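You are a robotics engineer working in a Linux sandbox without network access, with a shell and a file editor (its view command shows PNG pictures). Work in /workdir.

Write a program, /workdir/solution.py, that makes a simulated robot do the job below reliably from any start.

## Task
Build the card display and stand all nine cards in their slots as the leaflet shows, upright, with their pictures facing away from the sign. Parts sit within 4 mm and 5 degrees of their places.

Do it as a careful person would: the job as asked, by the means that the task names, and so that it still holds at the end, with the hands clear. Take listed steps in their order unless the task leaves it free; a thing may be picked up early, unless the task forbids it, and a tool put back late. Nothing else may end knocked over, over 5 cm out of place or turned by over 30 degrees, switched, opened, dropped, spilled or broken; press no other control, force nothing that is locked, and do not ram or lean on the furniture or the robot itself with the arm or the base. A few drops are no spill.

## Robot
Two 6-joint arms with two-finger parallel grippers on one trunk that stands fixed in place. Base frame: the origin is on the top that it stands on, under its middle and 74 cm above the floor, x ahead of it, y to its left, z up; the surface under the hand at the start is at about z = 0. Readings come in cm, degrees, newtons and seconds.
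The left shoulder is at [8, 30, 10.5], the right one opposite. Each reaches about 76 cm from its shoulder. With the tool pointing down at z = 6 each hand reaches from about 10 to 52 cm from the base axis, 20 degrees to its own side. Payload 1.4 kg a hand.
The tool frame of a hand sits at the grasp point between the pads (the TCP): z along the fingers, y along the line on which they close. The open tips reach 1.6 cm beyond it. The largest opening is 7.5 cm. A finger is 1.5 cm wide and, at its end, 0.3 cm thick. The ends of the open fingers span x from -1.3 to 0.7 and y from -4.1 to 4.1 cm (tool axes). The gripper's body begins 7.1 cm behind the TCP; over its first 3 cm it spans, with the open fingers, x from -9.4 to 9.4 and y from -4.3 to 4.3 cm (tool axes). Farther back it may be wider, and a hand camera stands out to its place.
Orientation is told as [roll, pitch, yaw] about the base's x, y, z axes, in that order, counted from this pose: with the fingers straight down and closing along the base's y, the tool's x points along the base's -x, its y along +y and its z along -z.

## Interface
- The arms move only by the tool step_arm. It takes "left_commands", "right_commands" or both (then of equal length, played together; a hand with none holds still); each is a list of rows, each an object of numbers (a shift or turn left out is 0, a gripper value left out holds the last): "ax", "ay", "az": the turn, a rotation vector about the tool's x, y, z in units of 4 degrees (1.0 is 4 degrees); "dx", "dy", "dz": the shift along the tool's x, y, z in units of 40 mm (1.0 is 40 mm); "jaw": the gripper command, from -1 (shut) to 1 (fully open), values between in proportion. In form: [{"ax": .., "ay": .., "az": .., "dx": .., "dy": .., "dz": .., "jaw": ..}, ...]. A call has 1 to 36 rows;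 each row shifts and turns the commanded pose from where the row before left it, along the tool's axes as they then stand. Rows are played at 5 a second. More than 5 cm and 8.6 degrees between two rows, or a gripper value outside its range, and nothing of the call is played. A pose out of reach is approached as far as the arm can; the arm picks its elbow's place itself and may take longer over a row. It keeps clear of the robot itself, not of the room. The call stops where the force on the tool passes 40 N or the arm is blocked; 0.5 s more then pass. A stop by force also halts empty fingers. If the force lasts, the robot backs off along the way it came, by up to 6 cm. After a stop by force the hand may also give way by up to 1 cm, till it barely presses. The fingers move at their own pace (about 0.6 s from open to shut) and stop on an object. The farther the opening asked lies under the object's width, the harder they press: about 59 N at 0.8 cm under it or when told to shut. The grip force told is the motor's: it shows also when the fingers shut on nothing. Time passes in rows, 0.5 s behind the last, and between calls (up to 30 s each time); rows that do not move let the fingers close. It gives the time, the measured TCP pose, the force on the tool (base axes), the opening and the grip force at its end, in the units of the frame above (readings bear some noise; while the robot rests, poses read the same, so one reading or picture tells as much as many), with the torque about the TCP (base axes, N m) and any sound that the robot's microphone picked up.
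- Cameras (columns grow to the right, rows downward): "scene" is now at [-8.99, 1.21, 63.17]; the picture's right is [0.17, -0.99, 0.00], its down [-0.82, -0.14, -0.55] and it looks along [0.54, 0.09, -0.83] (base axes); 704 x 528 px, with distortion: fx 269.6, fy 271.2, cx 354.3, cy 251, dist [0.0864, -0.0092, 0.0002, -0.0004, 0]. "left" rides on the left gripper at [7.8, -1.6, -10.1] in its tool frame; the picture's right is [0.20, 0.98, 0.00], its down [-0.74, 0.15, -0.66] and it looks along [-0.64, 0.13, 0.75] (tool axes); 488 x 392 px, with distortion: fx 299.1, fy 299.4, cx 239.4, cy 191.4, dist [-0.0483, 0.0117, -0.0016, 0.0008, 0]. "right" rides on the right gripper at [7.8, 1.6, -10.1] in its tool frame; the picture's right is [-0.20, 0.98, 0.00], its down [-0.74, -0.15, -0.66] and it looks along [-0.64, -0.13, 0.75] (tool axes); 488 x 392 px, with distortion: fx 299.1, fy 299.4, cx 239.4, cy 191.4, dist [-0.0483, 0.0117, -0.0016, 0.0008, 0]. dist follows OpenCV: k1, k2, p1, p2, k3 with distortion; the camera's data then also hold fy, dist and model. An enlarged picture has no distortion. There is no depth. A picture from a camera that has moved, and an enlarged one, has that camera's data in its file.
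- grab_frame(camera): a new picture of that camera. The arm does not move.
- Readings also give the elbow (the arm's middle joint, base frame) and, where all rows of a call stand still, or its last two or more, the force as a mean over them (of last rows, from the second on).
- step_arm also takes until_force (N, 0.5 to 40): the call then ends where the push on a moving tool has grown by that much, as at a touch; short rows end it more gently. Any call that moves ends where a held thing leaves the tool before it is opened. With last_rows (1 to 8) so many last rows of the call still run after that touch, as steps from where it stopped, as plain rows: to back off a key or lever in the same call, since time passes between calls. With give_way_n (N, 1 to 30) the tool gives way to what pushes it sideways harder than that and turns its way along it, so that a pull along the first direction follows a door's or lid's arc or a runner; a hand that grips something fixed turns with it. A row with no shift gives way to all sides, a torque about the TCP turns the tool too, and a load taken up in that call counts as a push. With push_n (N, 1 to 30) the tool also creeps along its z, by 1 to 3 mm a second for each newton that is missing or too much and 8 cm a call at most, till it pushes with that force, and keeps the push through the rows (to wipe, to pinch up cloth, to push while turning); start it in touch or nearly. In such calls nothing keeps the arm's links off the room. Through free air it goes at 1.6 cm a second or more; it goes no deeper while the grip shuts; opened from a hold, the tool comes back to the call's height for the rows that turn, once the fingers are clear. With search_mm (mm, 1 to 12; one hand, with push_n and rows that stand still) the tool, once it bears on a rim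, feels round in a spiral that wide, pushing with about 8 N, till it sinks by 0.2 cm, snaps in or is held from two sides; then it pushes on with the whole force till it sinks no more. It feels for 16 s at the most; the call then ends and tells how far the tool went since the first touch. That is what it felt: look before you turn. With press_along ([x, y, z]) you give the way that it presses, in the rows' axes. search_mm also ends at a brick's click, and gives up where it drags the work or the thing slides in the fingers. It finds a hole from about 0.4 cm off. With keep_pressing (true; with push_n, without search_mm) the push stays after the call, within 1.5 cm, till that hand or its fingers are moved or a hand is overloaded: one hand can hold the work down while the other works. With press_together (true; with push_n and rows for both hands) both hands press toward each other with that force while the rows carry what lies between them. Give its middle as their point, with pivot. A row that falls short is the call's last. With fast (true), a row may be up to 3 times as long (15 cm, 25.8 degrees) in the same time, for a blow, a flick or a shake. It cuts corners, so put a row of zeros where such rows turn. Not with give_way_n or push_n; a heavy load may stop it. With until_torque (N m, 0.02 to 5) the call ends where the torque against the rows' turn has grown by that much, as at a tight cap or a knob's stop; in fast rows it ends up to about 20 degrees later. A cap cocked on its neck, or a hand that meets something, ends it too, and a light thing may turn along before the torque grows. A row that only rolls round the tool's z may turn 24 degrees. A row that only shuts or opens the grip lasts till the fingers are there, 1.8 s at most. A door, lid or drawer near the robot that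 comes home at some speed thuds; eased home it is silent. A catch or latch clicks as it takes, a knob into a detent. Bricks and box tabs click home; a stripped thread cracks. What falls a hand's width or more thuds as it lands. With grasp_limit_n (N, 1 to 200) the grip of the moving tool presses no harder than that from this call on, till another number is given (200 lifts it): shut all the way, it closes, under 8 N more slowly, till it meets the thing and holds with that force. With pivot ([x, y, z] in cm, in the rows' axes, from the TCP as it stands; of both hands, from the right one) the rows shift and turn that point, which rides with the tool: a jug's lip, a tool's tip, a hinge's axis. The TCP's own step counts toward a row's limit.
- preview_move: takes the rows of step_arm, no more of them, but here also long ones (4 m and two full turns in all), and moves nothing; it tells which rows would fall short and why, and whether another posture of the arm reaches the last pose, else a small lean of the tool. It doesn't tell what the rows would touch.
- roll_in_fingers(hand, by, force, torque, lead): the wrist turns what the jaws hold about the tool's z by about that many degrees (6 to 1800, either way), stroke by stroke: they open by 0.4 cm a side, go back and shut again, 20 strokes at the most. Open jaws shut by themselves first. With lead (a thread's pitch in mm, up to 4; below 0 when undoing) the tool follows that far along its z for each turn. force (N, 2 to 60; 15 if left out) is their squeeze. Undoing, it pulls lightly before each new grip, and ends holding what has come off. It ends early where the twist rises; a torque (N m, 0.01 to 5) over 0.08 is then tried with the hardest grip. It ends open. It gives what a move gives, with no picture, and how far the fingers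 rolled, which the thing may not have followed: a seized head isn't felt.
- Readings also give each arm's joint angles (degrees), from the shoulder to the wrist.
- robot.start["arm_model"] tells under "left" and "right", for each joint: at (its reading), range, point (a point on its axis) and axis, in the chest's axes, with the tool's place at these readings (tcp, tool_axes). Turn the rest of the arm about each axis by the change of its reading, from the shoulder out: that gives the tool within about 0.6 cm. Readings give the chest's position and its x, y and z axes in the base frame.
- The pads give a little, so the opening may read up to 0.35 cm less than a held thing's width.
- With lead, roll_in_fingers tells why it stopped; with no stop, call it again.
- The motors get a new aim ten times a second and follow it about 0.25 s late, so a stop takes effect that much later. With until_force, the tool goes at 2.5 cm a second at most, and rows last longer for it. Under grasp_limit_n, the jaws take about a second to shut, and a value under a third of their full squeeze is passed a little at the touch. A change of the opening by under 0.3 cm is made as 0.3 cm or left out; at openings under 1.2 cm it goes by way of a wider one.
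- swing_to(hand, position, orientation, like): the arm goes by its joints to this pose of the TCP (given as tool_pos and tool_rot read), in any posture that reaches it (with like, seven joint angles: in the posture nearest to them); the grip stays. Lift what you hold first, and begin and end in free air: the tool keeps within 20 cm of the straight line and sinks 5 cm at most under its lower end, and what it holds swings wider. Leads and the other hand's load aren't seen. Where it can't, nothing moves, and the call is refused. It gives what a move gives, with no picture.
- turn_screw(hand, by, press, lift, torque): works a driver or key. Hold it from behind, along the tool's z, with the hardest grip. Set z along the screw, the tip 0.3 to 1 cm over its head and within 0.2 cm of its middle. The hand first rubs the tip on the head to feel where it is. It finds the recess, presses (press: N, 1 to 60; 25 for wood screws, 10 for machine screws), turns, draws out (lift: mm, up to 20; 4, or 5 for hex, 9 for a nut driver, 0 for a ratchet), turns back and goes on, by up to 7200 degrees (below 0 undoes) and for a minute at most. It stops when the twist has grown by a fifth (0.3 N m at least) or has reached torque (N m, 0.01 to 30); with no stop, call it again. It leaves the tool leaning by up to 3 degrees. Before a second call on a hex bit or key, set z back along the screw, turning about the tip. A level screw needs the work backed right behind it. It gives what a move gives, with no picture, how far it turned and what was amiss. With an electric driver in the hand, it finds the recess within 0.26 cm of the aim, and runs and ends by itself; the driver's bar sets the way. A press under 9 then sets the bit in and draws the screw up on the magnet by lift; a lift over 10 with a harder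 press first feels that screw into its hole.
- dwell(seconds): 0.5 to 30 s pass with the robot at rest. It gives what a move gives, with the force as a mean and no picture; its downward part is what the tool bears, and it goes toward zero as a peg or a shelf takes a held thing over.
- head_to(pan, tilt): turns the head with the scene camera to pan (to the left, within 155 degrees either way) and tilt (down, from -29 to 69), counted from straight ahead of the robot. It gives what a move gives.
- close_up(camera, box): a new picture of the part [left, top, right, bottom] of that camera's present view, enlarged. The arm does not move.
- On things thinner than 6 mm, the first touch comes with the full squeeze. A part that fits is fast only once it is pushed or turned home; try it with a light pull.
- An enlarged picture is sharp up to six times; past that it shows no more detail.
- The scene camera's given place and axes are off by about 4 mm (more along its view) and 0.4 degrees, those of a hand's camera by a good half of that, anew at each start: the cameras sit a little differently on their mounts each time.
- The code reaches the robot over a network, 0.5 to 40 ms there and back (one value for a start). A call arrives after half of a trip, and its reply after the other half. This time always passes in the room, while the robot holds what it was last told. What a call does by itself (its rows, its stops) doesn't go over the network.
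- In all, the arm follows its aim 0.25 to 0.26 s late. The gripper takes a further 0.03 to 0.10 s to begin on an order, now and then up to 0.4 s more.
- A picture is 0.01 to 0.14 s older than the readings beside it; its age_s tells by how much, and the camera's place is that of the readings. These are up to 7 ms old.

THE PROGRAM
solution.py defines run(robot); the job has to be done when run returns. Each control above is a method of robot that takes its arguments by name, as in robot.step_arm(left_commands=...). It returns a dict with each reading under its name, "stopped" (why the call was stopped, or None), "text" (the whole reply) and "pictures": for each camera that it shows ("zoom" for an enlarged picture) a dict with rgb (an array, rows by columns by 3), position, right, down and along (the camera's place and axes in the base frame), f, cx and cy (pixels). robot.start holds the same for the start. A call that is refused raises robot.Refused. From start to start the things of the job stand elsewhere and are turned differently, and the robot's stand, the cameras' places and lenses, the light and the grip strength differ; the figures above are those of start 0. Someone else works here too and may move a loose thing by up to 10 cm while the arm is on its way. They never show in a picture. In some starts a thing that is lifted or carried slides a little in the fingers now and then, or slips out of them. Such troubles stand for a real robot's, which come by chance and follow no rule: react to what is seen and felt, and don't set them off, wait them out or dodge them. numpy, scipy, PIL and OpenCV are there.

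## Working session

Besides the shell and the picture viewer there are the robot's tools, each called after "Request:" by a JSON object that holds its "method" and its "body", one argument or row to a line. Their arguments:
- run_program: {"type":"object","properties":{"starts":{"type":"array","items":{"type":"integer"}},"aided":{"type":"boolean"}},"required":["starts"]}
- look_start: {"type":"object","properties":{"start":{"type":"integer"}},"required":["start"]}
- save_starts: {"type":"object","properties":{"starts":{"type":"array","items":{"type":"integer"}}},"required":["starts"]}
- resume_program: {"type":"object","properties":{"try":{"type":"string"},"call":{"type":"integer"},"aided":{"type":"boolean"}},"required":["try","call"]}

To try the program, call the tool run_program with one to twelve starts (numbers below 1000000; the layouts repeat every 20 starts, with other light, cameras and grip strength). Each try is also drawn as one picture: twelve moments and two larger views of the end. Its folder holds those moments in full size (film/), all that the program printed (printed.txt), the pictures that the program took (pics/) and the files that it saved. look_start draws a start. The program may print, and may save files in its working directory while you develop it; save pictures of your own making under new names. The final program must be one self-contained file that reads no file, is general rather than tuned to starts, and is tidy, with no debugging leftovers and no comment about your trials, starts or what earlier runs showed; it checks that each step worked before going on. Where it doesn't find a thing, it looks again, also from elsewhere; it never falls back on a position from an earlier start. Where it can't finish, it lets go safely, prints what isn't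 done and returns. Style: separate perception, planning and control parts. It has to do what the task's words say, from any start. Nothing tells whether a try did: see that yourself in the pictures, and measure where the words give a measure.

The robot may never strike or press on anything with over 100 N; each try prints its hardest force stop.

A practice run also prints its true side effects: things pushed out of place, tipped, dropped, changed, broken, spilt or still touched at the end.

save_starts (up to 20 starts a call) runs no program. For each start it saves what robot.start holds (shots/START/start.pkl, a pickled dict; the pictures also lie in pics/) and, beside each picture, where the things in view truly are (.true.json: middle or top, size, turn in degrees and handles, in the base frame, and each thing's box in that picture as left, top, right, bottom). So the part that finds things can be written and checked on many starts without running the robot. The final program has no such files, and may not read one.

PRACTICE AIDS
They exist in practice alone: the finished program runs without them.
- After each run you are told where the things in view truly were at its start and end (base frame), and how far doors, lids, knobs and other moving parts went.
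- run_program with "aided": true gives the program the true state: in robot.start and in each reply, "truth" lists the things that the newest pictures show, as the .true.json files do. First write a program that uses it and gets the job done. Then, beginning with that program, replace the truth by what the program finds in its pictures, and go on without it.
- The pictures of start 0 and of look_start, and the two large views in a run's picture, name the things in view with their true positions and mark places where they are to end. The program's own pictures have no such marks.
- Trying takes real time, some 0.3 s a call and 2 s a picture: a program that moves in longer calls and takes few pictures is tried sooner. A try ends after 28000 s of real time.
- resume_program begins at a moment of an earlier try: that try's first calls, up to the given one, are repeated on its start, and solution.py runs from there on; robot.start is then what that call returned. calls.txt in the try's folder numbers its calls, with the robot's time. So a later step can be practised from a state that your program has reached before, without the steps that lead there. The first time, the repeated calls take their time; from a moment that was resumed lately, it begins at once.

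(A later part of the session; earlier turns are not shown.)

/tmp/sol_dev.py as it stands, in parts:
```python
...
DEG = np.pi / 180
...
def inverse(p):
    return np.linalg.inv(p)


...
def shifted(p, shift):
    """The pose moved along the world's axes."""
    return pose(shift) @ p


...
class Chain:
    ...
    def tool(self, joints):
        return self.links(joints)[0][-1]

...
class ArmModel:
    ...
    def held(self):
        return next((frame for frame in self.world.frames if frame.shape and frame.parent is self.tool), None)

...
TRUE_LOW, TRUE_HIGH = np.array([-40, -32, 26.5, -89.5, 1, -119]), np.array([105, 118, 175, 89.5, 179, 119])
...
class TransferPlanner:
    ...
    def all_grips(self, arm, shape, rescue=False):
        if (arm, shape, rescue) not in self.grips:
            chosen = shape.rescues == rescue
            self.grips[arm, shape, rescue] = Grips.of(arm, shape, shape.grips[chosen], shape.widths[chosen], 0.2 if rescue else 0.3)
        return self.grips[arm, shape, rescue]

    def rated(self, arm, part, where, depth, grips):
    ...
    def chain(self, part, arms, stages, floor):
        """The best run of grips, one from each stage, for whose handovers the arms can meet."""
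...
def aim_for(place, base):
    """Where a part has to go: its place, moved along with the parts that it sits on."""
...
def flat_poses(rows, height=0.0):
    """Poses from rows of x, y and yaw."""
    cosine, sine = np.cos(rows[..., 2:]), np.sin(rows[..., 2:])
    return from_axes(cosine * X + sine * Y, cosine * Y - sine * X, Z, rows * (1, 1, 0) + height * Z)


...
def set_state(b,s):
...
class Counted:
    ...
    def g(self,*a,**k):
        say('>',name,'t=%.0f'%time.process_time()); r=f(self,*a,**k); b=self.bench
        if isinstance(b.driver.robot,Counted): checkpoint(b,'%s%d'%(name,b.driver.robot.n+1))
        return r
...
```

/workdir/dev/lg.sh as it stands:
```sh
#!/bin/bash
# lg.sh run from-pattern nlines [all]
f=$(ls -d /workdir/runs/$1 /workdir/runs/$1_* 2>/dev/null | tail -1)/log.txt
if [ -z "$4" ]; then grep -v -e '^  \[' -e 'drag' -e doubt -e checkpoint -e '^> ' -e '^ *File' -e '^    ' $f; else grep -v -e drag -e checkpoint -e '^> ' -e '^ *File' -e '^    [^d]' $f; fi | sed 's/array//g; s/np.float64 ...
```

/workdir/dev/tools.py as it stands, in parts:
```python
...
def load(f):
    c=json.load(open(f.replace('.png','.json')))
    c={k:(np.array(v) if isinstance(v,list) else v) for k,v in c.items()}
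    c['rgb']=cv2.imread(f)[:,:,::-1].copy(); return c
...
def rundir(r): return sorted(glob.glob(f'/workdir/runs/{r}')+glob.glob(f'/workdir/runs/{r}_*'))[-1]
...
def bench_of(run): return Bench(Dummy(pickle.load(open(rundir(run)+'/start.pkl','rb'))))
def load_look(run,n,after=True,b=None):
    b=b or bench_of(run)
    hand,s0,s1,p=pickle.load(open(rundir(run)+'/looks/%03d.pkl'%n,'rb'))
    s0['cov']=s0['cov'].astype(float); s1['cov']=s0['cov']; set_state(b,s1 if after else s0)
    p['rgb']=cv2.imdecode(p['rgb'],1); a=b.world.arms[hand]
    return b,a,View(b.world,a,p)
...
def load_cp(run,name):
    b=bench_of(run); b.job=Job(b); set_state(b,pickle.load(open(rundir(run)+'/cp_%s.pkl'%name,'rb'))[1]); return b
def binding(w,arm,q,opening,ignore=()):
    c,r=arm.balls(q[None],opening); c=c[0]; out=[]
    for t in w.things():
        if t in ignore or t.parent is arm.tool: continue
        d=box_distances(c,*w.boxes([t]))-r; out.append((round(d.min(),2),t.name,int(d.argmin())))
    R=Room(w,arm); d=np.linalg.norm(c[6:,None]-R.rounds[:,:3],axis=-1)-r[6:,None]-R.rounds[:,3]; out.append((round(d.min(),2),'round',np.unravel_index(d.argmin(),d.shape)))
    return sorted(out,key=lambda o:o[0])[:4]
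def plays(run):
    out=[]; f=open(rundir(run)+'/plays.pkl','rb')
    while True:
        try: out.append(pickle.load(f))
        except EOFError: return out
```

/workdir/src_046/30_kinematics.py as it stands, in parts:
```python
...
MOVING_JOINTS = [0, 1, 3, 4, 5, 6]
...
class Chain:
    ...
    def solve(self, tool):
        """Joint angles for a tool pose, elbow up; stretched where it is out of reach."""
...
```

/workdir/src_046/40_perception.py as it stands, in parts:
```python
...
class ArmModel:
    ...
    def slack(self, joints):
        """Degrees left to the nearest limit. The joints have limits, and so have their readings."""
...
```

```bash
cd /workdir/dev; cat > t88.py <<'E'
from tools import *
for run,ns in (('48',(363,369,375)),('68',(376,382))):
    P={p['n']:p for p in plays('047_start'+run)}
    for n in ns:
        p=P[n]; b,arm,v=load_look('047_start'+run,n+1,True)
        print(run,n,'q',p['q'],'ja',np.array(p['ja'])[MOVING_JOINTS],'cmd',p['c'][-1]-p['q'],'F',p['force'],'slack %.1f'%arm.slack(p['q']),'bend %.1f'%(p['q'][2]-arm.chain.forearm_rise/DEG))
        print('    readsolve',arm.chain.solve(arm.read),'zeros',arm.zeros.local,'mount',arm.mount.local[:3,3]-arm.chain.foot, binding(b.world,arm,p['q'],0.0)[:2])
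E
python3 t88.py; sed -n 1,96p ../src/30_kinematics.py; sed -n 36,60p ../src/40_perception.py
```

```text
48 363 q [ -9.57  54.6   41.83  43.08  99.49 -66.27] ja [ -9.8  62.9  25.4  53.9  98.3 -64.9] cmd [-0.19 -0.56 -0.34  0.02 -0.12 -0.05] F [5.3, -0.8, 1.1] slack 0.6 bend 28.1
    readsolve [ -9.87  62.73  25.86  53.67  98.26 -64.93] zeros [ 0.09  0.43 -0.35 -2.84  1.08 -1.52] mount [-1.34  0.44 -0.  ] [(np.float64(0.87), 'leaflet', 4), (np.float64(7.26), 'shelf', 48)]
48 369 q [-10.3   52.53  43.35  35.78 107.12 -21.92] ja [-10.6  59.9  28.9  45.6 106.1 -20.6] cmd [-0.1  -0.42  1.88 -1.53 -0.43 -0.36] F [4.5, -0.4, 2.8] slack 1.6 bend 29.6
    readsolve [-10.6   59.71  29.36  45.29 105.99 -20.56] zeros [ 0.08  0.42 -0.33 -2.84  1.06 -1.52] mount [-1.33  0.44  0.  ] [(np.float64(0.9), 'leaflet', 4), (np.float64(8.81), 'shelf', 48)]
48 375 q [-10.03  48.27  52.36  28.5  107.49 -23.87] ja [-10.3  53.2  43.   35.6 106.4 -22.5] cmd [-0.18  1.23 -1.12  0.72 -0.03 -0.01] F [-2.3, 0.1, 1.0] slack 7.5 bend 38.6
    readsolve [-10.33  53.15  43.09  35.57 106.29 -22.51] zeros [ 0.09  0.41 -0.3  -2.84  1.08 -1.5 ] mount [-1.32  0.45 -0.  ] [(np.float64(1.51), 'leaflet', 4), (np.float64(8.98), 'shelf', 48)]
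68 376 q [-11.94  54.64  42.32  37.67 105.04  -4.92] ja [-12.2  61.8  28.6  47.  103.7  -3.4] cmd [-0.14  0.2  -0.34  0.39 -0.08 -0.1 ] F [4.9, -0.1, 2.0] slack 1.3 bend 28.6
    readsolve [-12.24  61.82  28.5   47.09 103.72  -3.41] zeros [ 0.09  0.09  0.03 -2.94  1.18 -1.69] mount [-1.19  0.47  0.01] [(np.float64(0.92), 'leaflet', 4), (np.float64(5.95), 'shelf', 48)]
68 382 q [-13.51  49.1   47.97  33.49  99.09  -5.76] ja [-13.8  54.6  37.8  41.   97.8  -4.2] cmd [-0.3   0.29  0.01 -0.41 -0.27  0.48] F [-2.6, 1.2, -0.4] slack 4.8 bend 34.2
    readsolve [-13.79  54.55  37.82  41.    97.77  -4.2 ] zeros [ 0.09  0.09  0.05 -2.97  1.18 -1.69] mount [-1.19  0.47  0.03] [(np.float64(1.27), 'leaflet', 4), (np.float64(8.68), 'shelf', 48)]

# ======================================================================================
# Kinematics
# ======================================================================================

TOOL_DOWN = np.diag([-1.0, 1.0, -1.0])
MOVING_JOINTS = [0, 1, 3, 4, 5, 6]
SQUARE = np.array([0.0, 0.0, 90.0, 0.0, 90.0, 0.0])   # upper arm upright, tool level
OPEN = 7.5


def read_pose(position, angles):
    result = pose(position)
    result[:3, :3] = Rotation.from_euler("xyz", angles, degrees=True).as_matrix() @ TOOL_DOWN
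    return result


def pose_angles(p):
    return Rotation.from_matrix(p[:3, :3] @ TOOL_DOWN).as_euler("xyz", degrees=True)


class Chain:
    """An arm's links and joints. All methods take stacks."""

    def __init__(self, start, hand):
        model, chest = start["arm_model"][hand], np.array(start["chest position"])
        at = np.array(model["at"])[MOVING_JOINTS]
        self.low, self.high = np.array(model["range"])[MOVING_JOINTS].T
        self.low, self.high = self.low + 0.6, self.high - 0.6
        moved, points, axes = np.eye(4), [], []
        for point, axis, change in zip(np.array(model["point"])[MOVING_JOINTS] + chest,
                                       unit(np.array(model["axis"])[MOVING_JOINTS]), SQUARE - at):
            points.append(transform(moved, point[None])[0])
            axes.append(moved[:3, :3] @ axis)
            moved = moved @ pose(point) @ pose(turn=axis * change * DEG) @ pose(-point)
        tcp = transform(moved, (model["tcp"] + chest)[None])[0]
        wrist = np.array([points[4][0], points[4][1], points[5][2]])
        self.signs = np.sign([axes[0][2], axes[1][1], axes[2][1], axes[3][1], axes[4][2], axes[5][0]])
        self.foot = np.array([points[0][0], points[0][1], points[1][2]])
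        self.shoulder = points[1][0] - points[0][0]
        self.upper_arm = points[2][2] - points[1][2]
        ahead, _, up = points[3] - points[2]
        self.forearm, self.forearm_rise = np.hypot(ahead, up), np.arctan2(up, ahead)
        self.low[2] = self.forearm_rise / DEG + 4
        self.wrist_link = wrist[0] - points[3][0]
        self.tool_ahead, self.tool_below = tcp[0] - wrist[0], wrist[2] - tcp[2]

    def links(self, joints):
        """Frames of the shoulder, elbow, wrist and tool, and the joints' points and axes."""
        a = np.moveaxis((np.asarray(joints, float) - SQUARE) * self.signs * DEG, -1, 0)[..., None]
        out, side = np.cos(a[0]) * X + np.sin(a[0]) * Y, np.cos(a[0]) * Y - np.sin(a[0]) * X
        pitches = np.cumsum(a[1:4], 0)
        ahead, up = np.cos(pitches) * out - np.sin(pitches) * Z, np.sin(pitches) * out + np.cos(pitches) * Z
        shoulder = self.foot + self.shoulder * out
        elbow = shoulder + self.upper_arm * up[0]
        pitch = elbow + self.forearm * (np.cos(self.forearm_rise) * ahead[1] + np.sin(self.forearm_rise) * up[1])
        wrist = pitch + self.wrist_link * ahead[2]
        z = np.cos(a[4]) * ahead[2] + np.sin(a[4]) * side
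        x = -np.cos(a[5]) * up[2] - np.sin(a[5]) * np.cross(z, up[2])
        frames = [from_axes(ahead[k], side, up[k], origin) for k, origin in enumerate((shoulder, elbow, pitch))]
        frames.append(from_axes(x, np.cross(z, x), z, wrist + self.tool_ahead * z + self.tool_below * x))
        points = np.stack(np.broadcast_arrays(self.foot, shoulder, elbow, pitch, wrist, wrist), -2)
        axes = np.stack(np.broadcast_arrays(Z, side, side, side, up[2], z), -2) * self.signs[:, None]
        return frames, points, axes

    def tool(self, joints):
        return self.links(joints)[0][-1]

    def solve(self, tool):
        """Joint angles for a tool pose, elbow up; stretched where it is out of reach."""
        x, z = tool[..., :3, 0], tool[..., :3, 2]
        wrist = tool[..., :3, 3] - self.tool_ahead * z - self.tool_below * x - self.foot
        out = unit(wrist * [1, 1, 0])
        side = np.cross(Z, out)
        sideways = np.sum(z * side, -1)
        ahead = unit(z - sideways[..., None] * side)
        up = np.cross(ahead, side)
        pitch = np.arctan2(-ahead[..., 2], np.sum(ahead * out, -1))
        roll = np.arctan2(-np.sum(x * np.cross(z, up), -1), -np.sum(x * up, -1))
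        reach = wrist - self.wrist_link * ahead
        r, h = np.sum(reach * out, -1) - self.shoulder, reach[..., 2]
        cosine = (r * r + h * h - self.upper_arm ** 2 - self.forearm ** 2) / (2 * self.upper_arm * self.forearm)
        bend = np.arccos(np.clip(cosine, -1, 1))
        lean = np.arctan2(r, h) - np.arctan2(self.forearm * np.sin(bend), self.upper_arm + self.forearm * np.cos(bend))
        elbow = bend + self.forearm_rise - np.pi / 2
        angles = [np.arctan2(out[..., 1], out[..., 0]), lean, elbow, pitch - lean - elbow,
                  np.arcsin(np.clip(sideways, -1, 1)), roll]
        return np.stack(angles, -1) / DEG * self.signs + SQUARE

    def rates(self, joints):
        """The tool's (turn, shift) in the world for one degree of each joint."""
        frames, points, axes = self.links(joints)
        shifts = np.cross(axes, frames[-1][..., None, :3, 3] - points)
        return np.swapaxes(np.concatenate([axes, shifts], -1), -1, -2) * DEG



class Joints(Frame):
    """Six errors of an arm's joint readings. Several of these add up in one arm."""

    def __init__(self, world, name, parent, arm):
        super().__init__(world, name, parent, np.zeros(6))
        self.arm = arm

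    def pose(self):
        return self.arm.true_tool(self.arm.joints)

    def twists(self):
        _, points, axes = self.arm.chain.links(self.arm.joints)
        return adjoint(self.arm.stand()) @ np.vstack([axes.T, np.cross(points, axes).T]) * DEG

    def nudge(self, change):
        self.local = self.local + change


class ArmModel:
    """Where an arm truly is, given its readings.

    These err by an angle in each joint and by a shift, such that they are about right at the start.
    The mount's position holds that shift, and its turn how far the arm leans on its foot.
    """
```

```bash
cd /workdir/dev; grep -n "LEAST_BENDS" ../src/*; cat > t89.py <<'E'
from tools import *
import re
rows=[]
for d in sorted(glob.glob('/workdir/runs/04[3-7]*')):
    run=os.path.basename(d); b=bench_of(run)
    L={int(m.group(1)):m.group(2) for m in re.finditer(r'\[(\d+)\] look right z1.0 (.*)',open(d+'/log.txt').read())}
    for n,txt in L.items():
        if n<100 or n>520 or not ('shelf' in txt or 'sign' in txt): continue
        hand,s0,s1,p=pickle.load(open(d+'/looks/%03d.pkl'%n,'rb')); s0['cov']=s0['cov'].astype(float); set_state(b,s0); a=b.right
        q=a.joints
        if q[2]<55 and not a.held():
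            s1['cov']=s0['cov']; set_state(b,s1)
            rows.append((a.chain.solve(a.read)[2]-13.7,q[2]-13.7,float(a.slack(q)),run[1:3]+'/'+run[9:],n,txt[:50],a.tool.local.round(2)))
for r in sorted(rows)[:34]: print('%.0f %.0f slack %.1f'%r[:3],*r[3:])
E
python3 t89.py
```

```text
../src/40_perception.py:105:        left[..., 2] = np.minimum(left[..., 2], 65 * (np.cos(LEAST_BENDS) - np.cos(bends)))
../src/40_perception.py:145:LEAST_BENDS = np.array([12.7, 9.0]) * DEG      # of the elbow, truly and as read; near there slack is a matter of reach
12 28 slack 0.6 47/48 364 shelf 230/0.13X [-0.   -0.    0.    0.    0.01 -0.  ]
15 29 slack 1.3 47/68 377 shelf 76/0.36X [-0.   -0.    0.    0.   -0.01  0.01]
16 30 slack 1.6 47/48 370 shelf 57/0.16X [ 0.02  0.   -0.    0.01 -0.08  0.01]
19 18 slack 1.6 45/40 396 shelf 209/1.00 [ 0.07  0.06  0.07  0.08 -0.05 -0.02]
20 31 slack 3.1 46/55 305 shelf 115/0.98 [ 0.11  0.05  0.1   0.11 -0.18  0.07]
21 31 slack 3.5 46/55 264 shelf 21/1.00 shelf 149/0.92 [ 0.06  0.06  0.14  0.19 -0.09  0.08]
25 33 slack 5.0 45/46 265 shelf 142/0.88 shelf 225/0.95 [ 0.1   0.08  0.16  0.18 -0.15  0.  ]
26 36 slack 5.7 47/48 322 shelf 195/0.94 [ 0.12  0.08  0.13  0.13 -0.23  0.04]
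27 25 slack 4.7 47/60 464 shelf 183/0.93 [ 0.06  0.02  0.07  0.12 -0.05  0.  ]
29 29 slack 6.3 45/40 405 shelf 134/0.94 [ 0.05  0.05  0.08  0.08 -0.08 -0.03]
29 39 slack 7.5 47/48 376 shelf 65/0.98 [ 0.12  0.07  0.12  0.14 -0.18  0.05]
30 31 slack 7.6 47/67 324 shelf 68/1.00 [ 0.1   0.04  0.08  0.12 -0.15  0.  ]
30 21 slack 2.8 46/51 331 shelf 73/1.00 [ 0.13  0.03  0.08  0.13 -0.2   0.02]
31 35 slack 8.1 45/45 356 shelf 50/1.00 [ 0.11  0.1   0.13  0.12 -0.15  0.06]
31 30 slack 7.3 47/60 389 base 51/0.64 shelf 180/0.79 shelf 157/0.82 shelf 9 [ 0.02  0.01  0.03  0.04  0.14 -0.15]
32 25 slack 4.4 46/51 286 shelf 62/1.00 shelf 119/0.98 [ 0.12  0.08  0.07  0.02 -0.19  0.11]
34 33 slack 9.0 45/40 342 shelf 60/1.00 shelf 219/0.88 [ 0.05  0.11  0.1   0.05 -0.08  0.04]
34 37 slack -0.3 45/45 508 base 454/0.92 white tray 44/0.89 sign 75/0.66 [-0.09  0.02 -0.07 -0.12  0.09 -0.01]
34 35 slack 10.4 47/47 337 shelf 38/0.97 [ 0.02  0.07  0.1   0.09 -0.02 -0.04]
35 29 slack 6.8 46/51 250 base 68/0.80 shelf 155/0.97 shelf 180/0.99 shelf 1 [ 0.07  0.07  0.05 -0.01 -0.03  0.02]
36 37 slack 11.2 47/67 280 shelf 66/0.97 shelf 110/0.93 [ 0.1   0.08  0.09  0.06 -0.16  0.05]
36 41 slack 11.3 45/43 278 shelf 53/1.00 shelf 131/0.93 [ 0.08  0.05  0.07  0.05 -0.11  0.08]
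36 32 slack 8.4 45/50 383 shelf 66/1.00 [ 0.09  0.09  0.14  0.13 -0.13  0.01]
36 35 slack 10.3 45/40 302 base 12/0.85 shelf 174/0.73 shelf 108/0.78 shelf 4 [ 0.09  0.11  0.09 -0.01  0.19 -0.03]
37 36 slack 10.7 47/60 421 shelf 127/0.99 shelf 201/0.89 [ 0.11 -0.03  0.01  0.04 -0.05 -0.13]
37 37 slack 11.4 46/56 240 base 19/0.93 shelf 108/0.96 shelf 155/0.99 shelf 1 [-0.09  0.09  0.04 -0.01  0.16  0.08]
38 36 slack 10.9 47/62 307 shelf 215/1.00 [ 0.13  0.05  0.08  0.09 -0.16  0.01]
39 32 slack 8.5 46/53 350 shelf 195/0.91 [ 0.09  0.07  0.17  0.18 -0.23  0.11]
42 36 slack 10.8 46/53 343 shelf 119/0.96 [ 0.09  0.09  0.15  0.15 -0.16  0.08]
43 32 slack 8.3 45/49 300 shelf 174/0.93 [ 0.1   0.06  0.14  0.15 -0.24  0.11]
44 36 slack 10.8 46/52 406 shelf 230/0.97 [ 0.11  0.05  0.08  0.1  -0.18 -0.12]
46 41 slack 14.2 46/52 362 shelf 160/1.00 shelf 217/0.95 [-0.04  0.06  0.11  0.08  0.04  0.03]
48 33 slack 9.0 47/44 281 shelf 121/1.00 shelf 177/0.94 sign 72/0.78 [ 0.15  0.01  0.12  0.12 -0.11  0.02]
```

```bash
cd /workdir; dev/lg.sh 047_start57 '\[334\]' 32 all | cut -c1-130; sed -n 425,564p src/40_perception.py
```

```text
 [334] look right z1.0 shelf 143/0.40X shelf 54/0.13X sign 56/0.14X
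 in hand shelf 0.0 [0. 0. 0.] [-0. -0. 0.]
TROUBLE Astray the shelf is not where it should be
 closed 3.6 of 3.6
plan middle shelf -0.41 [('right', ([-3.55, 0. , 2.07]), ([0.68, 0. , -0.74]))]
 [339] look right z1.0 base 97/0.70 white tray 86/0.80 shelf 146/0.50X sign 27/0.96
 in hand shelf 0.0 [0. -0. 0.] [0. -0. -0.]
 [340] look right z1.0 base 99/0.70 white tray 86/0.82 shelf 146/0.50X sign 27/0.96
 in hand shelf 0.0 [-0. 0. -0.] [0. 0. 0.]
TROUBLE Astray the shelf is not where it should be
 closed 3.6 of 3.6
plan middle shelf -0.41 [('right', ([-3.55, 0. , 2.07]), ([0.68, 0. , -0.74]))]
 [345] look right z1.0 base 87/0.65 white tray 89/0.81 shelf 147/0.45X sign 40/0.97
 in hand shelf 0.0 [-0. -0. -0.] [-0. 0. 0.]
 tracked shelf 0.47 0.40 -> 0.66 0.55 [0.07 0.12 0.16]
 [346] look right z1.0 base 87/0.67 white tray 89/0.81 shelf 143/0.66 sign 39/0.97
 in hand shelf 0.66 [-0.16 -0. -0.07] [-2.31 -0.09 1.68]
 doubt 1.47
 tracked base 0.44 0.17 -> 0.76 0.66 [-0.08 0.09 0. ]
 [348] look left z1.5 base 465/0.76 shelf 145/0.84
 doubt 1.08
 [349] look right z1.0 base 102/0.45X white tray 48/0.85 shelf 140/0.74 sign 43/0.96
 doubt 0.76
 lined up middle shelf 0 False aim [0. 0.] [0.01 0.03 2.47] [1.1 0.4 0.1]
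 sink 0.0 [0.02 -0.02 2.04] [1.1 0.3 0.1] [2.11 1.96]
 sink 0.0 [0.04 -0.1 1.61] [0.9 0.3 0. ] [1.68 1.55]
 sink 0.0 [0.09 -0.1 1.07] [1. 0.3 0.1] [1.14 1. ]
 sink 0.0 [0.14 -0.17 0.67] [0.8 0.1 0.1] [0.7 0.65]
 sink 0.0 [0.07 -0.21 0.32] [0.7 0.1 0.2] [0.35 0.3 ]
 sink 0.0 [0.11 -0.17 0.06] [0.7 0.1 0.3] [0.08 0.04]
 sink 0.0 [0.2 -0.18 0.03] [0.6 -0.1 0.5] [0.01 0.05]
 sink 4.0 [0.15 -0.11 -0.04] [0.7 0.1 0.5] [-0.02 -0.06]
        eye = inverse(to_camera)[:3, 3]
        edges = outline_edges(thing.shape, eye)
        edges = edges[edges[:, 14] > 0]
        depth = np.maximum(transform(to_camera, (edges[:, :3] + edges[:, 3:6]) / 2)[:, 2], 6)
        sight = unit(eye - (edges[:, :3] + edges[:, 3:6]) / 2)
        pixels = np.linalg.norm(np.cross(edges[:, 3:6] - edges[:, :3], sight), axis=1) * self.view.focal[0] / depth
        counts = np.where(pixels > 3, np.ceil(pixels / np.maximum(spacing, np.sqrt(pixels) / 2)), 0).astype(int)
        share = np.concatenate([(np.arange(count) + 0.5) / count for count in counts] + [[]])
        edges, numbers = np.repeat(edges, counts, 0), np.repeat(np.arange(len(edges)), counts)
        a, b, face, other, paint, hole, weight = np.split(edges, [3, 6, 9, 12, 13, 14], 1)
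        points = a + share[:, None] * (b - a)
        sight = unit(eye - points)
        facing, other_facing = (np.sum(sight * f, 1, keepdims=True) for f in (face, other))
        crease = (np.minimum(facing, other_facing) > 0.05) & (hole == 0)
        up = thing.pose()[2, :3]
        brighter = (face - other) @ up[:, None]
        signed = (crease & (np.abs(brighter) > 0.6)) | (hole == 1)
        shaded = np.where((brighter > 0) | (hole > 0), other, face)
        inward = np.where(crease | (hole > 0), -shaded, -unit(face + other))
        weight = weight * np.where(crease & ~signed, 0.3, 1.0)
        seen = np.where(hole > 0, facing > 0.15, np.maximum(facing, other_facing) > 0)[:, 0]
        lift = np.where(hole > 0, 0.02 * face, np.where(hole < 0, 0.14, 0.02) * (face + other))
        return np.c_[points, unit(b - a), inward, lift, paint, signed, weight, numbers][seen]

    def place(self, world):
        """Where the samples fall in the picture, and how the unknowns shift them across their edges."""
        poses = np.array([thing.pose() for thing in self.things])[self.owner]
        self.points, along, inward, lift = (np.einsum("nij,nj->ni", poses[:, :3, :3], self.rows[:, k:k + 3])
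                                            for k in (0, 3, 6, 9))
        self.points += poses[:, :3, 3]
        self.lifted = self.points + lift
        to_camera = inverse(self.view.camera.pose())
        self.pixels = self.view.project(transform(to_camera, self.points))
        slopes = np.stack([self.view.project(transform(to_camera, self.points + 0.01 * axis)) - self.pixels
                           for axis in (X, Y, Z)], -1) / 0.01
        self.along = unit(np.einsum("nij,nj->ni", slopes, along))
        across = self.along[:, ::-1] * (1, -1)
        self.across = across * np.where(np.einsum("ni,nij,nj->n", across, slopes, inward) < 0, -1, 1)[:, None]
        gradient = np.einsum("ni,nij->nj", self.across, slopes)
        strides = np.maximum(1, SHARPEST * np.linalg.norm(gradient, axis=1, keepdims=True))     # close by, pixels are too fine
        self.across, gradient = self.across * strides, gradient / strides
        self.per_twist = np.c_[np.cross(self.points, gradient), gradient]

    def trust(self):
        """The inverse of each sample's variance. Samples on one edge share that edge's error."""
        _, edge, counts = np.unique(1000 * self.owner + self.rows[:, 15], return_inverse=True, return_counts=True)
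        shared = counts[edge] / 2 * SHAPE_ERROR ** 2 * np.sum(self.per_twist[:, 3:] ** 2, 1)
        return self.weight / (PIXEL_ERROR ** 2 * max(1.0, self.weight.sum() / 70) + shared)

    def rates(self, world):
        camera = world.twists(self.view.camera)
        result = np.zeros((len(self.rows), camera.shape[1]))
        for number, thing in enumerate(self.things):
            result[self.owner == number] = self.per_twist[self.owner == number] @ (world.twists(thing) - camera)
        return result

    def profiles(self, reach, step):
        """Offsets across the edges, the contrast there, and how much it looks like the edge sought."""
        extra = round(2 / step)
        offsets = np.arange(-round(reach / step) - extra, round(reach / step) + extra + 1) * step
        track = self.pixels[:, None] + offsets[:, None] * self.across[:, None]
        colours = sum(self.view.colours(track + k * self.along[:, None]) for k in (-1.2, 0, 1.2)) / 3
        half = extra // 2
        inner, outer = colours[:, extra + half:-extra + half], colours[:, extra - half:-extra - half]
        change = inner - outer
        contrast = np.where(self.signed[:, None], change.mean(-1), np.sqrt((change ** 2).mean(-1)))
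        level = np.sqrt((inner + outer).mean(-1) / 2 + 20)
        match = likeness(colours[:, 2 * extra:], self.paint[:, None])
        strength = np.tanh(np.maximum(contrast, 0) / (1.3 * level)) * (0.3 + 0.7 * match)
        return offsets[extra:-extra], contrast, strength * self.view.inside(track[:, extra:-extra], 1)

    def candidates(self, reach):
        """For each sample the edges nearby, to a fraction of a pixel, and their strengths."""
        offsets, contrast, strength = self.profiles(reach, 0.5)
        before, here, after = contrast[:, :-2], contrast[:, 1:-1], contrast[:, 2:]
        peak = (here > before) & (here >= after)
        fraction = 0.5 * (before - after) / np.minimum(before - 2 * here + after, -1e-6)
        return offsets[1:-1] + 0.5 * np.where(peak, fraction, 0), np.where(peak, strength[:, 1:-1], 0)


def search_modes(samples, rates, state, reach, random):
    """Try many states, in ever closer rounds, for the one that lays the samples on edges."""
    offsets, _, strength = samples.profiles(reach, 1.0)
    chosen = random.permutation(len(rates))[:260]
    rates, strength, weight = rates[chosen], strength[chosen], samples.weight[chosen]
    rows, best = np.arange(len(chosen)), np.zeros((1, rates.shape[1]))
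    for width, blur in ((0.45, 0.16), (0.25, 0.1), (0.12, 0.06), (0.06, 0.03), (0.03, 0.0), (0.015, 0.0)):
        blur = max(1.0, blur * reach)
        cone = -0.5 * np.abs(np.arange(-int(2 * blur), int(2 * blur) + 1)) / blur
        field = np.maximum(ndimage.grey_dilation(strength, structure=0.7 * cone[None]), 0) - 0.5 * strength.mean()
        scatter = np.linalg.inv(np.eye(rates.shape[1]) / 2 + rates.T @ rates / len(rates) / (width * reach) ** 2)
        tries = np.repeat(best, 2400 // len(best), 0)
        steps = random.standard_normal(tries.shape) * random.uniform(0.15, 0.8, (len(tries), 1))
        tries = np.vstack([best, tries + steps @ np.linalg.cholesky(scatter).T])
        columns = np.clip(np.rint(tries @ rates.T - offsets[0]), 0, len(offsets) - 1).astype(int)
        score = field[rows, columns] @ weight / weight.sum() - 0.004 * np.sum((tries + state) ** 2, 1)
        best = tries[np.argsort(-score)[:12]]
    return best[0]


EDGE_BIAS = 0.3        # light and blur make things look this many pixels fatter or thinner


def refine_modes(samples, rates, state, tolerances):
    """Robust least squares on the nearest edges. Gives the step and the information gained."""
    offsets, strength = samples.candidates(2 + 2 * tolerances[0])
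    rows, step = np.arange(len(rates)), np.zeros(rates.shape[1])
    trust = samples.trust()
    for tolerance in np.repeat(tolerances, 2):
        misses = offsets - (rates @ step)[:, None]
        merit = strength / (1 + (misses / tolerance) ** 2) ** 2
        nearest = merit.argmax(1)
        weight = trust * merit[rows, nearest]
        apart = rates - weight @ rates / (weight.sum() + 1 / EDGE_BIAS ** 2)
        information = apart.T @ (rates * weight[:, None])
        step += np.linalg.solve(information + np.eye(len(step)),
                                apart.T @ (weight * misses[rows, nearest]) - state - step)
    return step, information


class Fit:
    """How well each thing's edges were found in a view."""

    def __init__(self, samples, surprise):
        offsets, strength = samples.candidates(2.0)
        found = np.minimum((strength * (np.abs(offsets) < 1.0)).max(1, initial=0) / 0.5, 1)
        sure = samples.weight * (samples.weight > 0.4)
        self.total, self.overall = sure.sum(), (sure * found).sum() / max(sure.sum(), 1e-6)
        self.merit = self.total * (self.overall - 0.45)
        self.good = self.total >= 12 and self.overall > 0.55 and surprise < 6
        ways = unit(samples.per_twist[:, 3:])
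        shares = np.linalg.solve(ways.T * sure @ ways + 3 * np.eye(3), ways.T * (sure * found) @ ways + 2.1 * np.eye(3))
        self.weakest = np.linalg.eigvals(shares).real.min()      # the share that was found of the edges across any one way
        self.matches = {}
        for number, thing in enumerate(samples.things):
            weights = sure * ((samples.owner == number) | (thing.parent not in samples.things))
            if weights.sum() >= 12:
                self.matches[thing] = self.good * (weights @ found) / weights.sum()
```

```bash
cd /workdir; for s in 48 60; do grep -E "^plan (black|teal|orange)|TROUBLE|lined up|reseat|straighten|in hand black" runs/047_start$s/log.txt | sed 's/array//g; s/np.float64//g; s/  */ /g; s/\[ /[/g; s/\(\.[0-9][0-9]\)[0-9]*/\1/g' | awk '/lined up/{ if ($0 ~ / 0 (True|False)/) next } {print}' | cut -c1-175; echo; done
```

```text
 lined up right side 1 True aim [0. 0.] [0.1 0.38 1.94] [0.1 -0.1 0.4]
 lined up left side 1 True aim [0. 0.04] [0.01 0.13 1.84] [-0.3 0.1 0.1]
 lined up left side 2 True aim [0.04 0.08] [0.1 0.2 1.83] [-0.1 0.1 0.5]
 lined up left side 3 True aim [0. 0.] [0.08 0.1 1.85] [-0.4 -0.3 0.4]
TROUBLE Astray the shelf is not where it should be
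TROUBLE Astray the shelf is not where it should be
 lined up right post 1 True aim [0. 0.] [0.25 -0.01 3.28] [-0.2 -0.6 -0.2]
 lined up left post 1 False aim [0. 0.] [0.27 -0.03 3.34] [-0.6 -0.7 0.9]
 lined up left post 2 True aim [0. 0.] [0.06 0.04 3.15] [-0.2 -0.2 0.4]
 lined up yellow card 1 False aim [0. 0.06] [-0.07 0.27 1.65] [-0.5 -0.4 0.5]
 lined up yellow card 2 False aim [0.04 0. ] [0.02 0.16 1.7 ] [0.4 0.8 0.7]
 lined up yellow card 3 False aim [0. 0.] [-0.07 0.15 1.72] [0.1 -2.1 0.5]
 lined up blue card 1 True aim [0. 0.] [0.03 0.03 1.73] [-0.3 0.1 0.3]
 lined up blue card 2 True aim [-0.02 0. ] [-0.04 -0.04 1.59] [-0.3 0.1 -0.4]
 lined up blue card 3 False aim [0. 0.] [-0.13 0.07 1.56] [-0.1 1.4 -0.2]
 lined up red card 1 False aim [0. 0.] [-0.25 0.31 1.62] [-0.1 0.6 0.2]
plan black card -4.36 [('right', ([-1.2, 0. , 8.3]), ([0.41, 0. , -0.91]))]
 in hand black card 0.84 [-0.24 0. -0.1 ] [0.17 0.9 0.12]
TROUBLE Trouble the black card cannot be reached with this grip
plan black card -6.69 [('right', ([-1.4 , -0. , 8.03]), ([0.42, 0. , -0.91])), ('left', ([2.4, 0. , 1. ]), ([-0.99, 0. , 0.1 ])), ('right', ([-2.4, 0. , 8.3]), ([0.41, 0. , -0
 in hand black card 0.94 [-0.1 -0.01 -0.22] [0.01 0.04 0.12]
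 in hand black card 0.55 [-0.03 -0.01 0.26] [0.03 0.02 -0.12]
 in hand black card 0.77 [-0.02 -0. 0.13] [0.01 0.21 0.02]
TROUBLE Trouble the right arm cannot reach
plan black card -6.83 [('left', ([2.6 , 0.03, 0.47]), ([-0.99, -0. , 0.11])), ('right', ([-2.4, 0. , 8.3]), ([0.41, 0. , -0.91]))]
 in hand black card 0.59 [-0.18 -0. -0.02] [0.01 -0.47 0.01]
 in hand black card 0.83 [0.05 -0.01 -0.12] [0.17 0.11 0.07]
 in hand black card 0.98 [-0.05 -0.01 -0.04] [-0. 1.78 0.11]
 in hand black card 0.87 [0.02 -0. -0.01] [0.02 0.1 0.06]
plan teal card -2.53 [('right', ([1.2, 0. , 8.3]), ([0.5 , 0. , -0.87]))]
plan orange card -2.77 [('right', ([2.4, 0. , 8.3]), ([0.5 , 0. , -0.87]))]
 lined up orange card 1 True aim [0. 0.] [-0.24 0.07 1.63] [-0.4 -0.4 0.1]
 lined up orange card 2 True aim [0. 0.] [-0.17 0.07 1.65] [-0.7 -0.7 -0.4]
 lined up orange card 3 True aim [0. 0.] [-0.06 0.11 1.62] [0.3 -0.3 -0.4]
 lined up orange card 4 True aim [0.02 -0.03] [-0. 0.05 1.7 ] [-0.2 -0.6 -0. ]
straighten pink card ('right', ([0. , 0. , 8.3]), ([0.41, 0. , -0.91]))
straighten purple card ('right', ([0. , 0. , 8.3]), ([0.5 , 0. , -0.87]))
reseat purple card ('right', ([-1.2, 0. , 7.3]), ([0.5 , 0. , -0.87]))
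straighten purple card ('right', ([0. , 0. , 8.3]), ([0.5 , 0. , -0.87]))

TROUBLE Trouble things do not stay where they are
 lined up right side 1 True aim [-0.04 0.04] [-0.21 0.17 1.85] [0.1 0.4 -0.1]
 lined up right side 2 True aim [0.04 0. ] [-0.14 0.11 1.77] [-0.2 0.2 0.1]
 lined up right side 3 True aim [-0.04 -0.04] [-0.12 0.03 1.83] [-0.2 -0. 0.3]
 lined up blue card 1 False aim [0. 0.] [-0.09 0.08 1.57] [0.1 -0.3 0.6]
 lined up blue card 2 True aim [0. 0.] [-0.03 0.02 1.59] [0.4 0.4 -0.1]
plan black card -2.28 [('right', ([-1.2, 0. , 8.3]), ([0.41, 0. , -0.91]))]
 in hand black card 0.83 [-0.38 -0.01 -0.22] [0.13 0.36 0.19]
TROUBLE Trouble the black card cannot be reached with this grip
plan black card -5.56 [('right', ([-1.51, 0.01, 7.88]), ([0.41, 0. , -0.91])), ('left', ([-2.4, 0. , 1. ]), ([0.59, 0. , 0.81])), ('right', ([1.2, 0. , 8.3]), ([0.41, 0. , -0.
 in hand black card 0.92 [-0.03 -0.01 -0.06] [-0.07 -0.24 0.09]
 in hand black card 0.58 [0.09 0.01 -0.25] [0.06 -0.61 0.35]
 in hand black card 0.91 [0.02 -0. -0.03] [0. -0.52 0.01]
 in hand black card 0.93 [-0.03 -0.01 -0.22] [0.07 -1.11 0. ]
 in hand black card 0.80 [0.01 -0. -0.03] [0.02 -0.09 0.15]
 in hand black card 0.73 [0.01 -0. 0. ] [0.01 0.14 0.01]
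plan teal card -2.09 [('right', ([1.2, 0. , 8.3]), ([0.41, 0. , -0.91]))]
plan orange card -1.91 [('right', ([-2.4, 0. , 8.3]), ([0.59, 0. , -0.81]))]
 lined up orange card 1 True aim [0.02 0. ] [0.12 -0.09 1.68] [-0.2 0.1 0.4]
straighten yellow card ('right', ([0. , 0. , 8.3]), ([0.5 , 0. , -0.87]))
```

```bash
cd /workdir/dev; grep -n -B6 "black card cannot" ../runs/047_start60/log.txt ../runs/047_start48/log.txt | grep checkpoint; cat > t90.py <<'E'
from tools import *
import sol_dev,re
sol_dev.say=lambda *a:None
for run in ('047_start60','047_start48'):
    txt=open(rundir(run)+'/log.txt').read(); cp=re.findall(r'checkpoint (take\d+)',txt[:txt.index('black card cannot')])[-1]
    b=load_cp(run,cp); j=b.job; pl=j.places[-1]; a=b.right; part=a.held(); goal=aim_for(pl,b.base)
    for h in (0,0.8,1.65):
        q=a.solve(shifted(goal,h*Z)@inverse(part.local)); print(run,h,q,'slack %.1f'%a.slack(q),[(float(x),y,z) for x,y,z in binding(b.world,a,q,2.24 if h==0 else .24)[:3]])
    print(a.zeros.local,a.mount.local[:3,3]-a.chain.foot,TRUE_LOW,TRUE_HIGH)
    for pl in j.places[-3:]:
        card=[c for c in b.cards if c.name==pl.kind][0]; g=j.planner.rated(a,card,aim_for(pl,b.base),pl.depth,j.planner.all_grips(a,card.shape)); k=np.argsort(-g.merits)[:np.isfinite(g.merits).sum()]
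        print(pl.name,len(k),[(float(g.merits[i].round(1)),float(g.poses[i,0,3]),float(g.poses[i,2,3]),float(g.poses[i,0,2].round(2))) for i in k[:7]])
E
python3 t90.py; grep -h "^plan \(black\|teal\|orange\)" ../runs/04[5-7]*/log.txt | awk '{a[$2]=a[$2]" "$4} END{for(k in a)print k,a[k]}'
```

```text
../runs/047_start60/log.txt-822-checkpoint take995 995
../runs/047_start48/log.txt-840-checkpoint take1024 1024
047_start60 0 [ 27.13  24.11  63.25  70.45  80.38 -21.93] slack 16.7 [(0.11, 'sign', 45), (1.77, 'post', 77), (2.06, 'post', 45)]
047_start60 0.8 [ 27.13  24.83  60.3   72.69  80.38 -21.93] slack 14.5 [(0.52, 'sign', 45), (2.64, 'post', 45), (2.92, 'post', 77)]
047_start60 1.65 [ 27.13  25.73  56.91  75.17  80.38 -21.93] slack 12.0 [(1.14, 'sign', 45), (3.11, 'post', 69), (3.32, 'post', 45)]
[-0.09  0.24  0.15  0.12 -0.3   1.48] [ 0.12 -0.16 -0.19] [ -40.   -32.    26.5  -89.5    1.  -119. ] [105.  118.  175.   89.5 179.  119. ]
orange card 79 [(-1.1, -2.4, 7.3, 0.74), (-1.1, -2.4, 8.3, 0.67), (-1.2, -2.4, 8.3, 0.59), (-1.2, 1.2, 7.3, 0.99), (-1.2, -2.4, 8.3, 0.74), (-1.2, -2.4, 7.3, 0.81), (-1.2, -2.4, 8.3, 0.81)]
teal card 16 [(-1.9, 1.2, 8.3, 0.41), (-1.9, 2.4, 8.3, 0.41), (-1.9, 0.0, 8.3, 0.41), (-2.0, 1.2, 8.3, 0.5), (-2.0, -1.2, 8.3, 0.41), (-2.0, 0.0, 8.3, 0.5), (-2.1, -2.4, 8.3, 0.41)]
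black card 4 [(-1.8, -1.2, 8.3, 0.41), (-1.8, -2.4, 8.3, 0.41), (-1.8, 0.0, 8.3, 0.41), (-2.0, 1.2, 8.3, 0.41)]
047_start48 0 [ 33.12  25.03  61.6   70.98  78.83 -24.46] slack 11.8 [(0.14, 'sign', 45), (1.74, 'post', 77), (1.91, 'post', 45)]
047_start48 0.8 [ 33.11  25.8   58.56  73.25  78.83 -24.46] slack 9.4 [(0.56, 'sign', 45), (2.49, 'post', 45), (2.92, 'post', 77)]
047_start48 1.65 [ 33.11  26.77  55.04  75.8   78.83 -24.46] slack 6.7 [(1.18, 'sign', 45), (3.08, 'post', 69), (3.17, 'post', 45)]
[ 0.05  0.45 -0.2  -2.93  1.09 -1.52] [-1.35  0.48  0.01] [ -40.   -32.    26.5  -89.5    1.  -119. ] [105.  118.  175.   89.5 179.  119. ]
orange card 101 [(-0.9, -2.4, 7.3, 0.74), (-0.9, 0.0, 7.3, 0.99), (-0.9, 1.2, 7.3, 0.99), (-0.9, -2.4, 7.3, 0.81), (-1.0, -2.4, 8.3, 0.81), (-1.0, -2.4, 8.3, 0.87), (-1.0, -1.2, 8.3, 0.74)]
teal card 11 [(-2.2, 1.2, 8.3, 0.5), (-2.2, 0.0, 8.3, 0.5), (-2.2, -1.2, 8.3, 0.5), (-2.2, -2.4, 8.3, 0.5), (-2.2, -2.4, 8.3, 0.41), (-2.2, -1.2, 8.3, 0.41), (-2.3, 0.0, 8.3, 0.41)]
black card 2 [(-2.5, -2.4, 8.3, 0.41), (-2.8, -1.2, 8.3, 0.41)]
orange  -1.95 -2.45 -1.85 -1.70 -2.26 -1.78 -1.58 -2.51 -2.81 -1.77 -2.04 -1.71 -2.15 -2.77 -1.80 -1.91 -2.08 -2.14 -2.59
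black  -2.57 -2.25 -2.52 -2.44 -2.75 -2.07 -inf -inf -inf -inf -inf -inf -2.58 -2.78 -2.50 -2.81 -2.06 -2.71 -3.13 -4.36 -6.69 -6.83 -2.26 -2.28 -5.56 -2.23 -3.24 -5.38
teal  -2.18 -2.08 -inf -inf -inf -inf -inf -inf -2.24 -1.84 -inf -inf -inf -inf -inf -inf -2.20 -1.76 -1.84 -2.17 -2.22 -2.00 -1.43 -2.33 -1.81 -2.53 -1.79 -2.09 -2.06 -2.03 -2.14
```

```bash
cd /workdir/dev; cat > t91.py <<'E'
from tools import *
import sol_dev,re
sol_dev.say=lambda *a:None
def state(run):
    cps=sorted(glob.glob(rundir(run)+'/cp_fill*'),key=os.path.getmtime); return load_cp(run,cps[-1][:-4].split('cp_')[1])
B=[state(r) for r in sys.argv[1].split(',')]
for b in B:
    a=b.right; print(a.zeros.local.round(1),(a.mount.local[:3,3]-a.chain.foot).round(1))
    b.white_tray.known=False; b.leaflet.known=False
for dist in (34.5,36,37.5):
  for turn in (18,24,30,36,42):
    out=[]
    for b in B:
        a=b.right; j=b.job; br=21*DEG
        b.base.local=flat_poses(np.r_[a.chain.foot[:2]+dist*np.array([np.cos(br),np.sin(br)]),br+turn*DEG])
        res=[]
        for pl in j.places[-2:]:
            g=j.planner.rated(a,pl.part,aim_for(pl,b.base),pl.depth,j.planner.all_grips(a,pl.part.shape)); res.append('%2d/%.1f'%(np.isfinite(g.merits).sum(),g.merits.max()))
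        out.append(' '.join(res))
    print(dist,turn,' | '.join(out),flush=True)
E
python3 t91.py 047_start48,047_start44,047_start60,047_start57,046_start53
```

```text
[ 0.   0.5 -0.2 -3.   1.1 -1.5] [-1.4  0.5  0. ]
[ 0.5  0.9  0.3  5.5 -0.4  4. ] [ 2.7 -0.7 -0.6]
[-0.1  0.2  0.1  0.1 -0.3  1.5] [ 0.1 -0.2 -0.2]
[ 0.1  0.6 -0.3 -0.5  1.2  0.9] [-0.4  0.2 -0.2]
[ 0.1 -0.   0.1  4.1  0.6 -0.9] [ 1.4  0.6 -0.4]
34.5 18 16/-2.1  6/-2.1 | 21/-2.0 10/-2.1 | 20/-1.8  8/-1.6 | 19/-1.5  7/-1.4 | 21/-1.9  9/-1.7
34.5 24 16/-2.1  6/-2.1 | 21/-2.0 10/-2.1 | 20/-1.8  8/-1.6 | 19/-1.5  8/-1.5 | 21/-1.9 10/-1.7
34.5 30 15/-2.2  6/-2.2 | 21/-2.0 10/-2.1 | 20/-1.8  8/-1.6 | 18/-1.5  8/-1.5 | 21/-1.9 10/-1.7
34.5 36 14/-2.2  5/-2.2 | 21/-2.0 11/-2.1 | 19/-1.8  8/-1.6 | 17/-1.5  8/-1.5 | 21/-1.9 11/-1.7
34.5 42 14/-2.2  5/-2.2 | 21/-2.0 11/-2.1 | 17/-1.8  8/-1.6 | 17/-1.5  8/-1.5 | 21/-2.0 11/-1.7
36 18 15/-2.1  4/-2.2 | 21/-2.0  8/-2.1 | 19/-1.8  7/-1.6 | 17/-1.5  6/-1.5 | 21/-1.9  7/-1.7
36 24 14/-2.1  5/-2.2 | 21/-2.0  8/-2.1 | 18/-1.8  7/-1.6 | 16/-1.5  6/-1.5 | 21/-1.9  8/-1.7
36 30 14/-2.2  5/-2.2 | 21/-2.0  8/-2.1 | 18/-1.8  7/-1.6 | 16/-1.5  6/-1.5 | 20/-1.9  8/-1.7
36 36 14/-2.2  5/-2.2 | 20/-2.0  8/-2.1 | 17/-1.8  7/-1.7 | 16/-1.5  6/-1.5 | 20/-1.9  8/-1.7
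36 42 12/-2.2  5/-2.3 | 20/-2.0  8/-2.1 | 16/-1.8  7/-1.7 | 15/-1.5  6/-1.5 | 19/-2.0  8/-1.8
37.5 18 13/-2.1  3/-2.2 | 19/-2.0  5/-2.1 | 16/-1.8  4/-1.7 | 15/-1.5  4/-1.5 | 19/-1.9  5/-1.8
37.5 24 13/-2.2  3/-2.2 | 19/-2.0  6/-2.1 | 16/-1.8  5/-1.7 | 15/-1.5  4/-1.5 | 19/-1.9  6/-1.8
37.5 30 13/-2.2  3/-2.3 | 19/-2.0  7/-2.1 | 15/-1.8  5/-1.7 | 15/-1.5  5/-1.5 | 19/-1.9  6/-1.8
37.5 36 12/-2.2  3/-2.3 | 19/-2.0  7/-2.1 | 15/-1.8  5/-1.7 | 14/-1.5  5/-1.6 | 18/-1.9  7/-1.8
37.5 42  9/-2.2  3/-2.4 | 18/-2.0  7/-2.1 | 14/-1.9  5/-1.7 | 13/-1.5  5/-1.6 | 17/-2.0  7/-1.8
```

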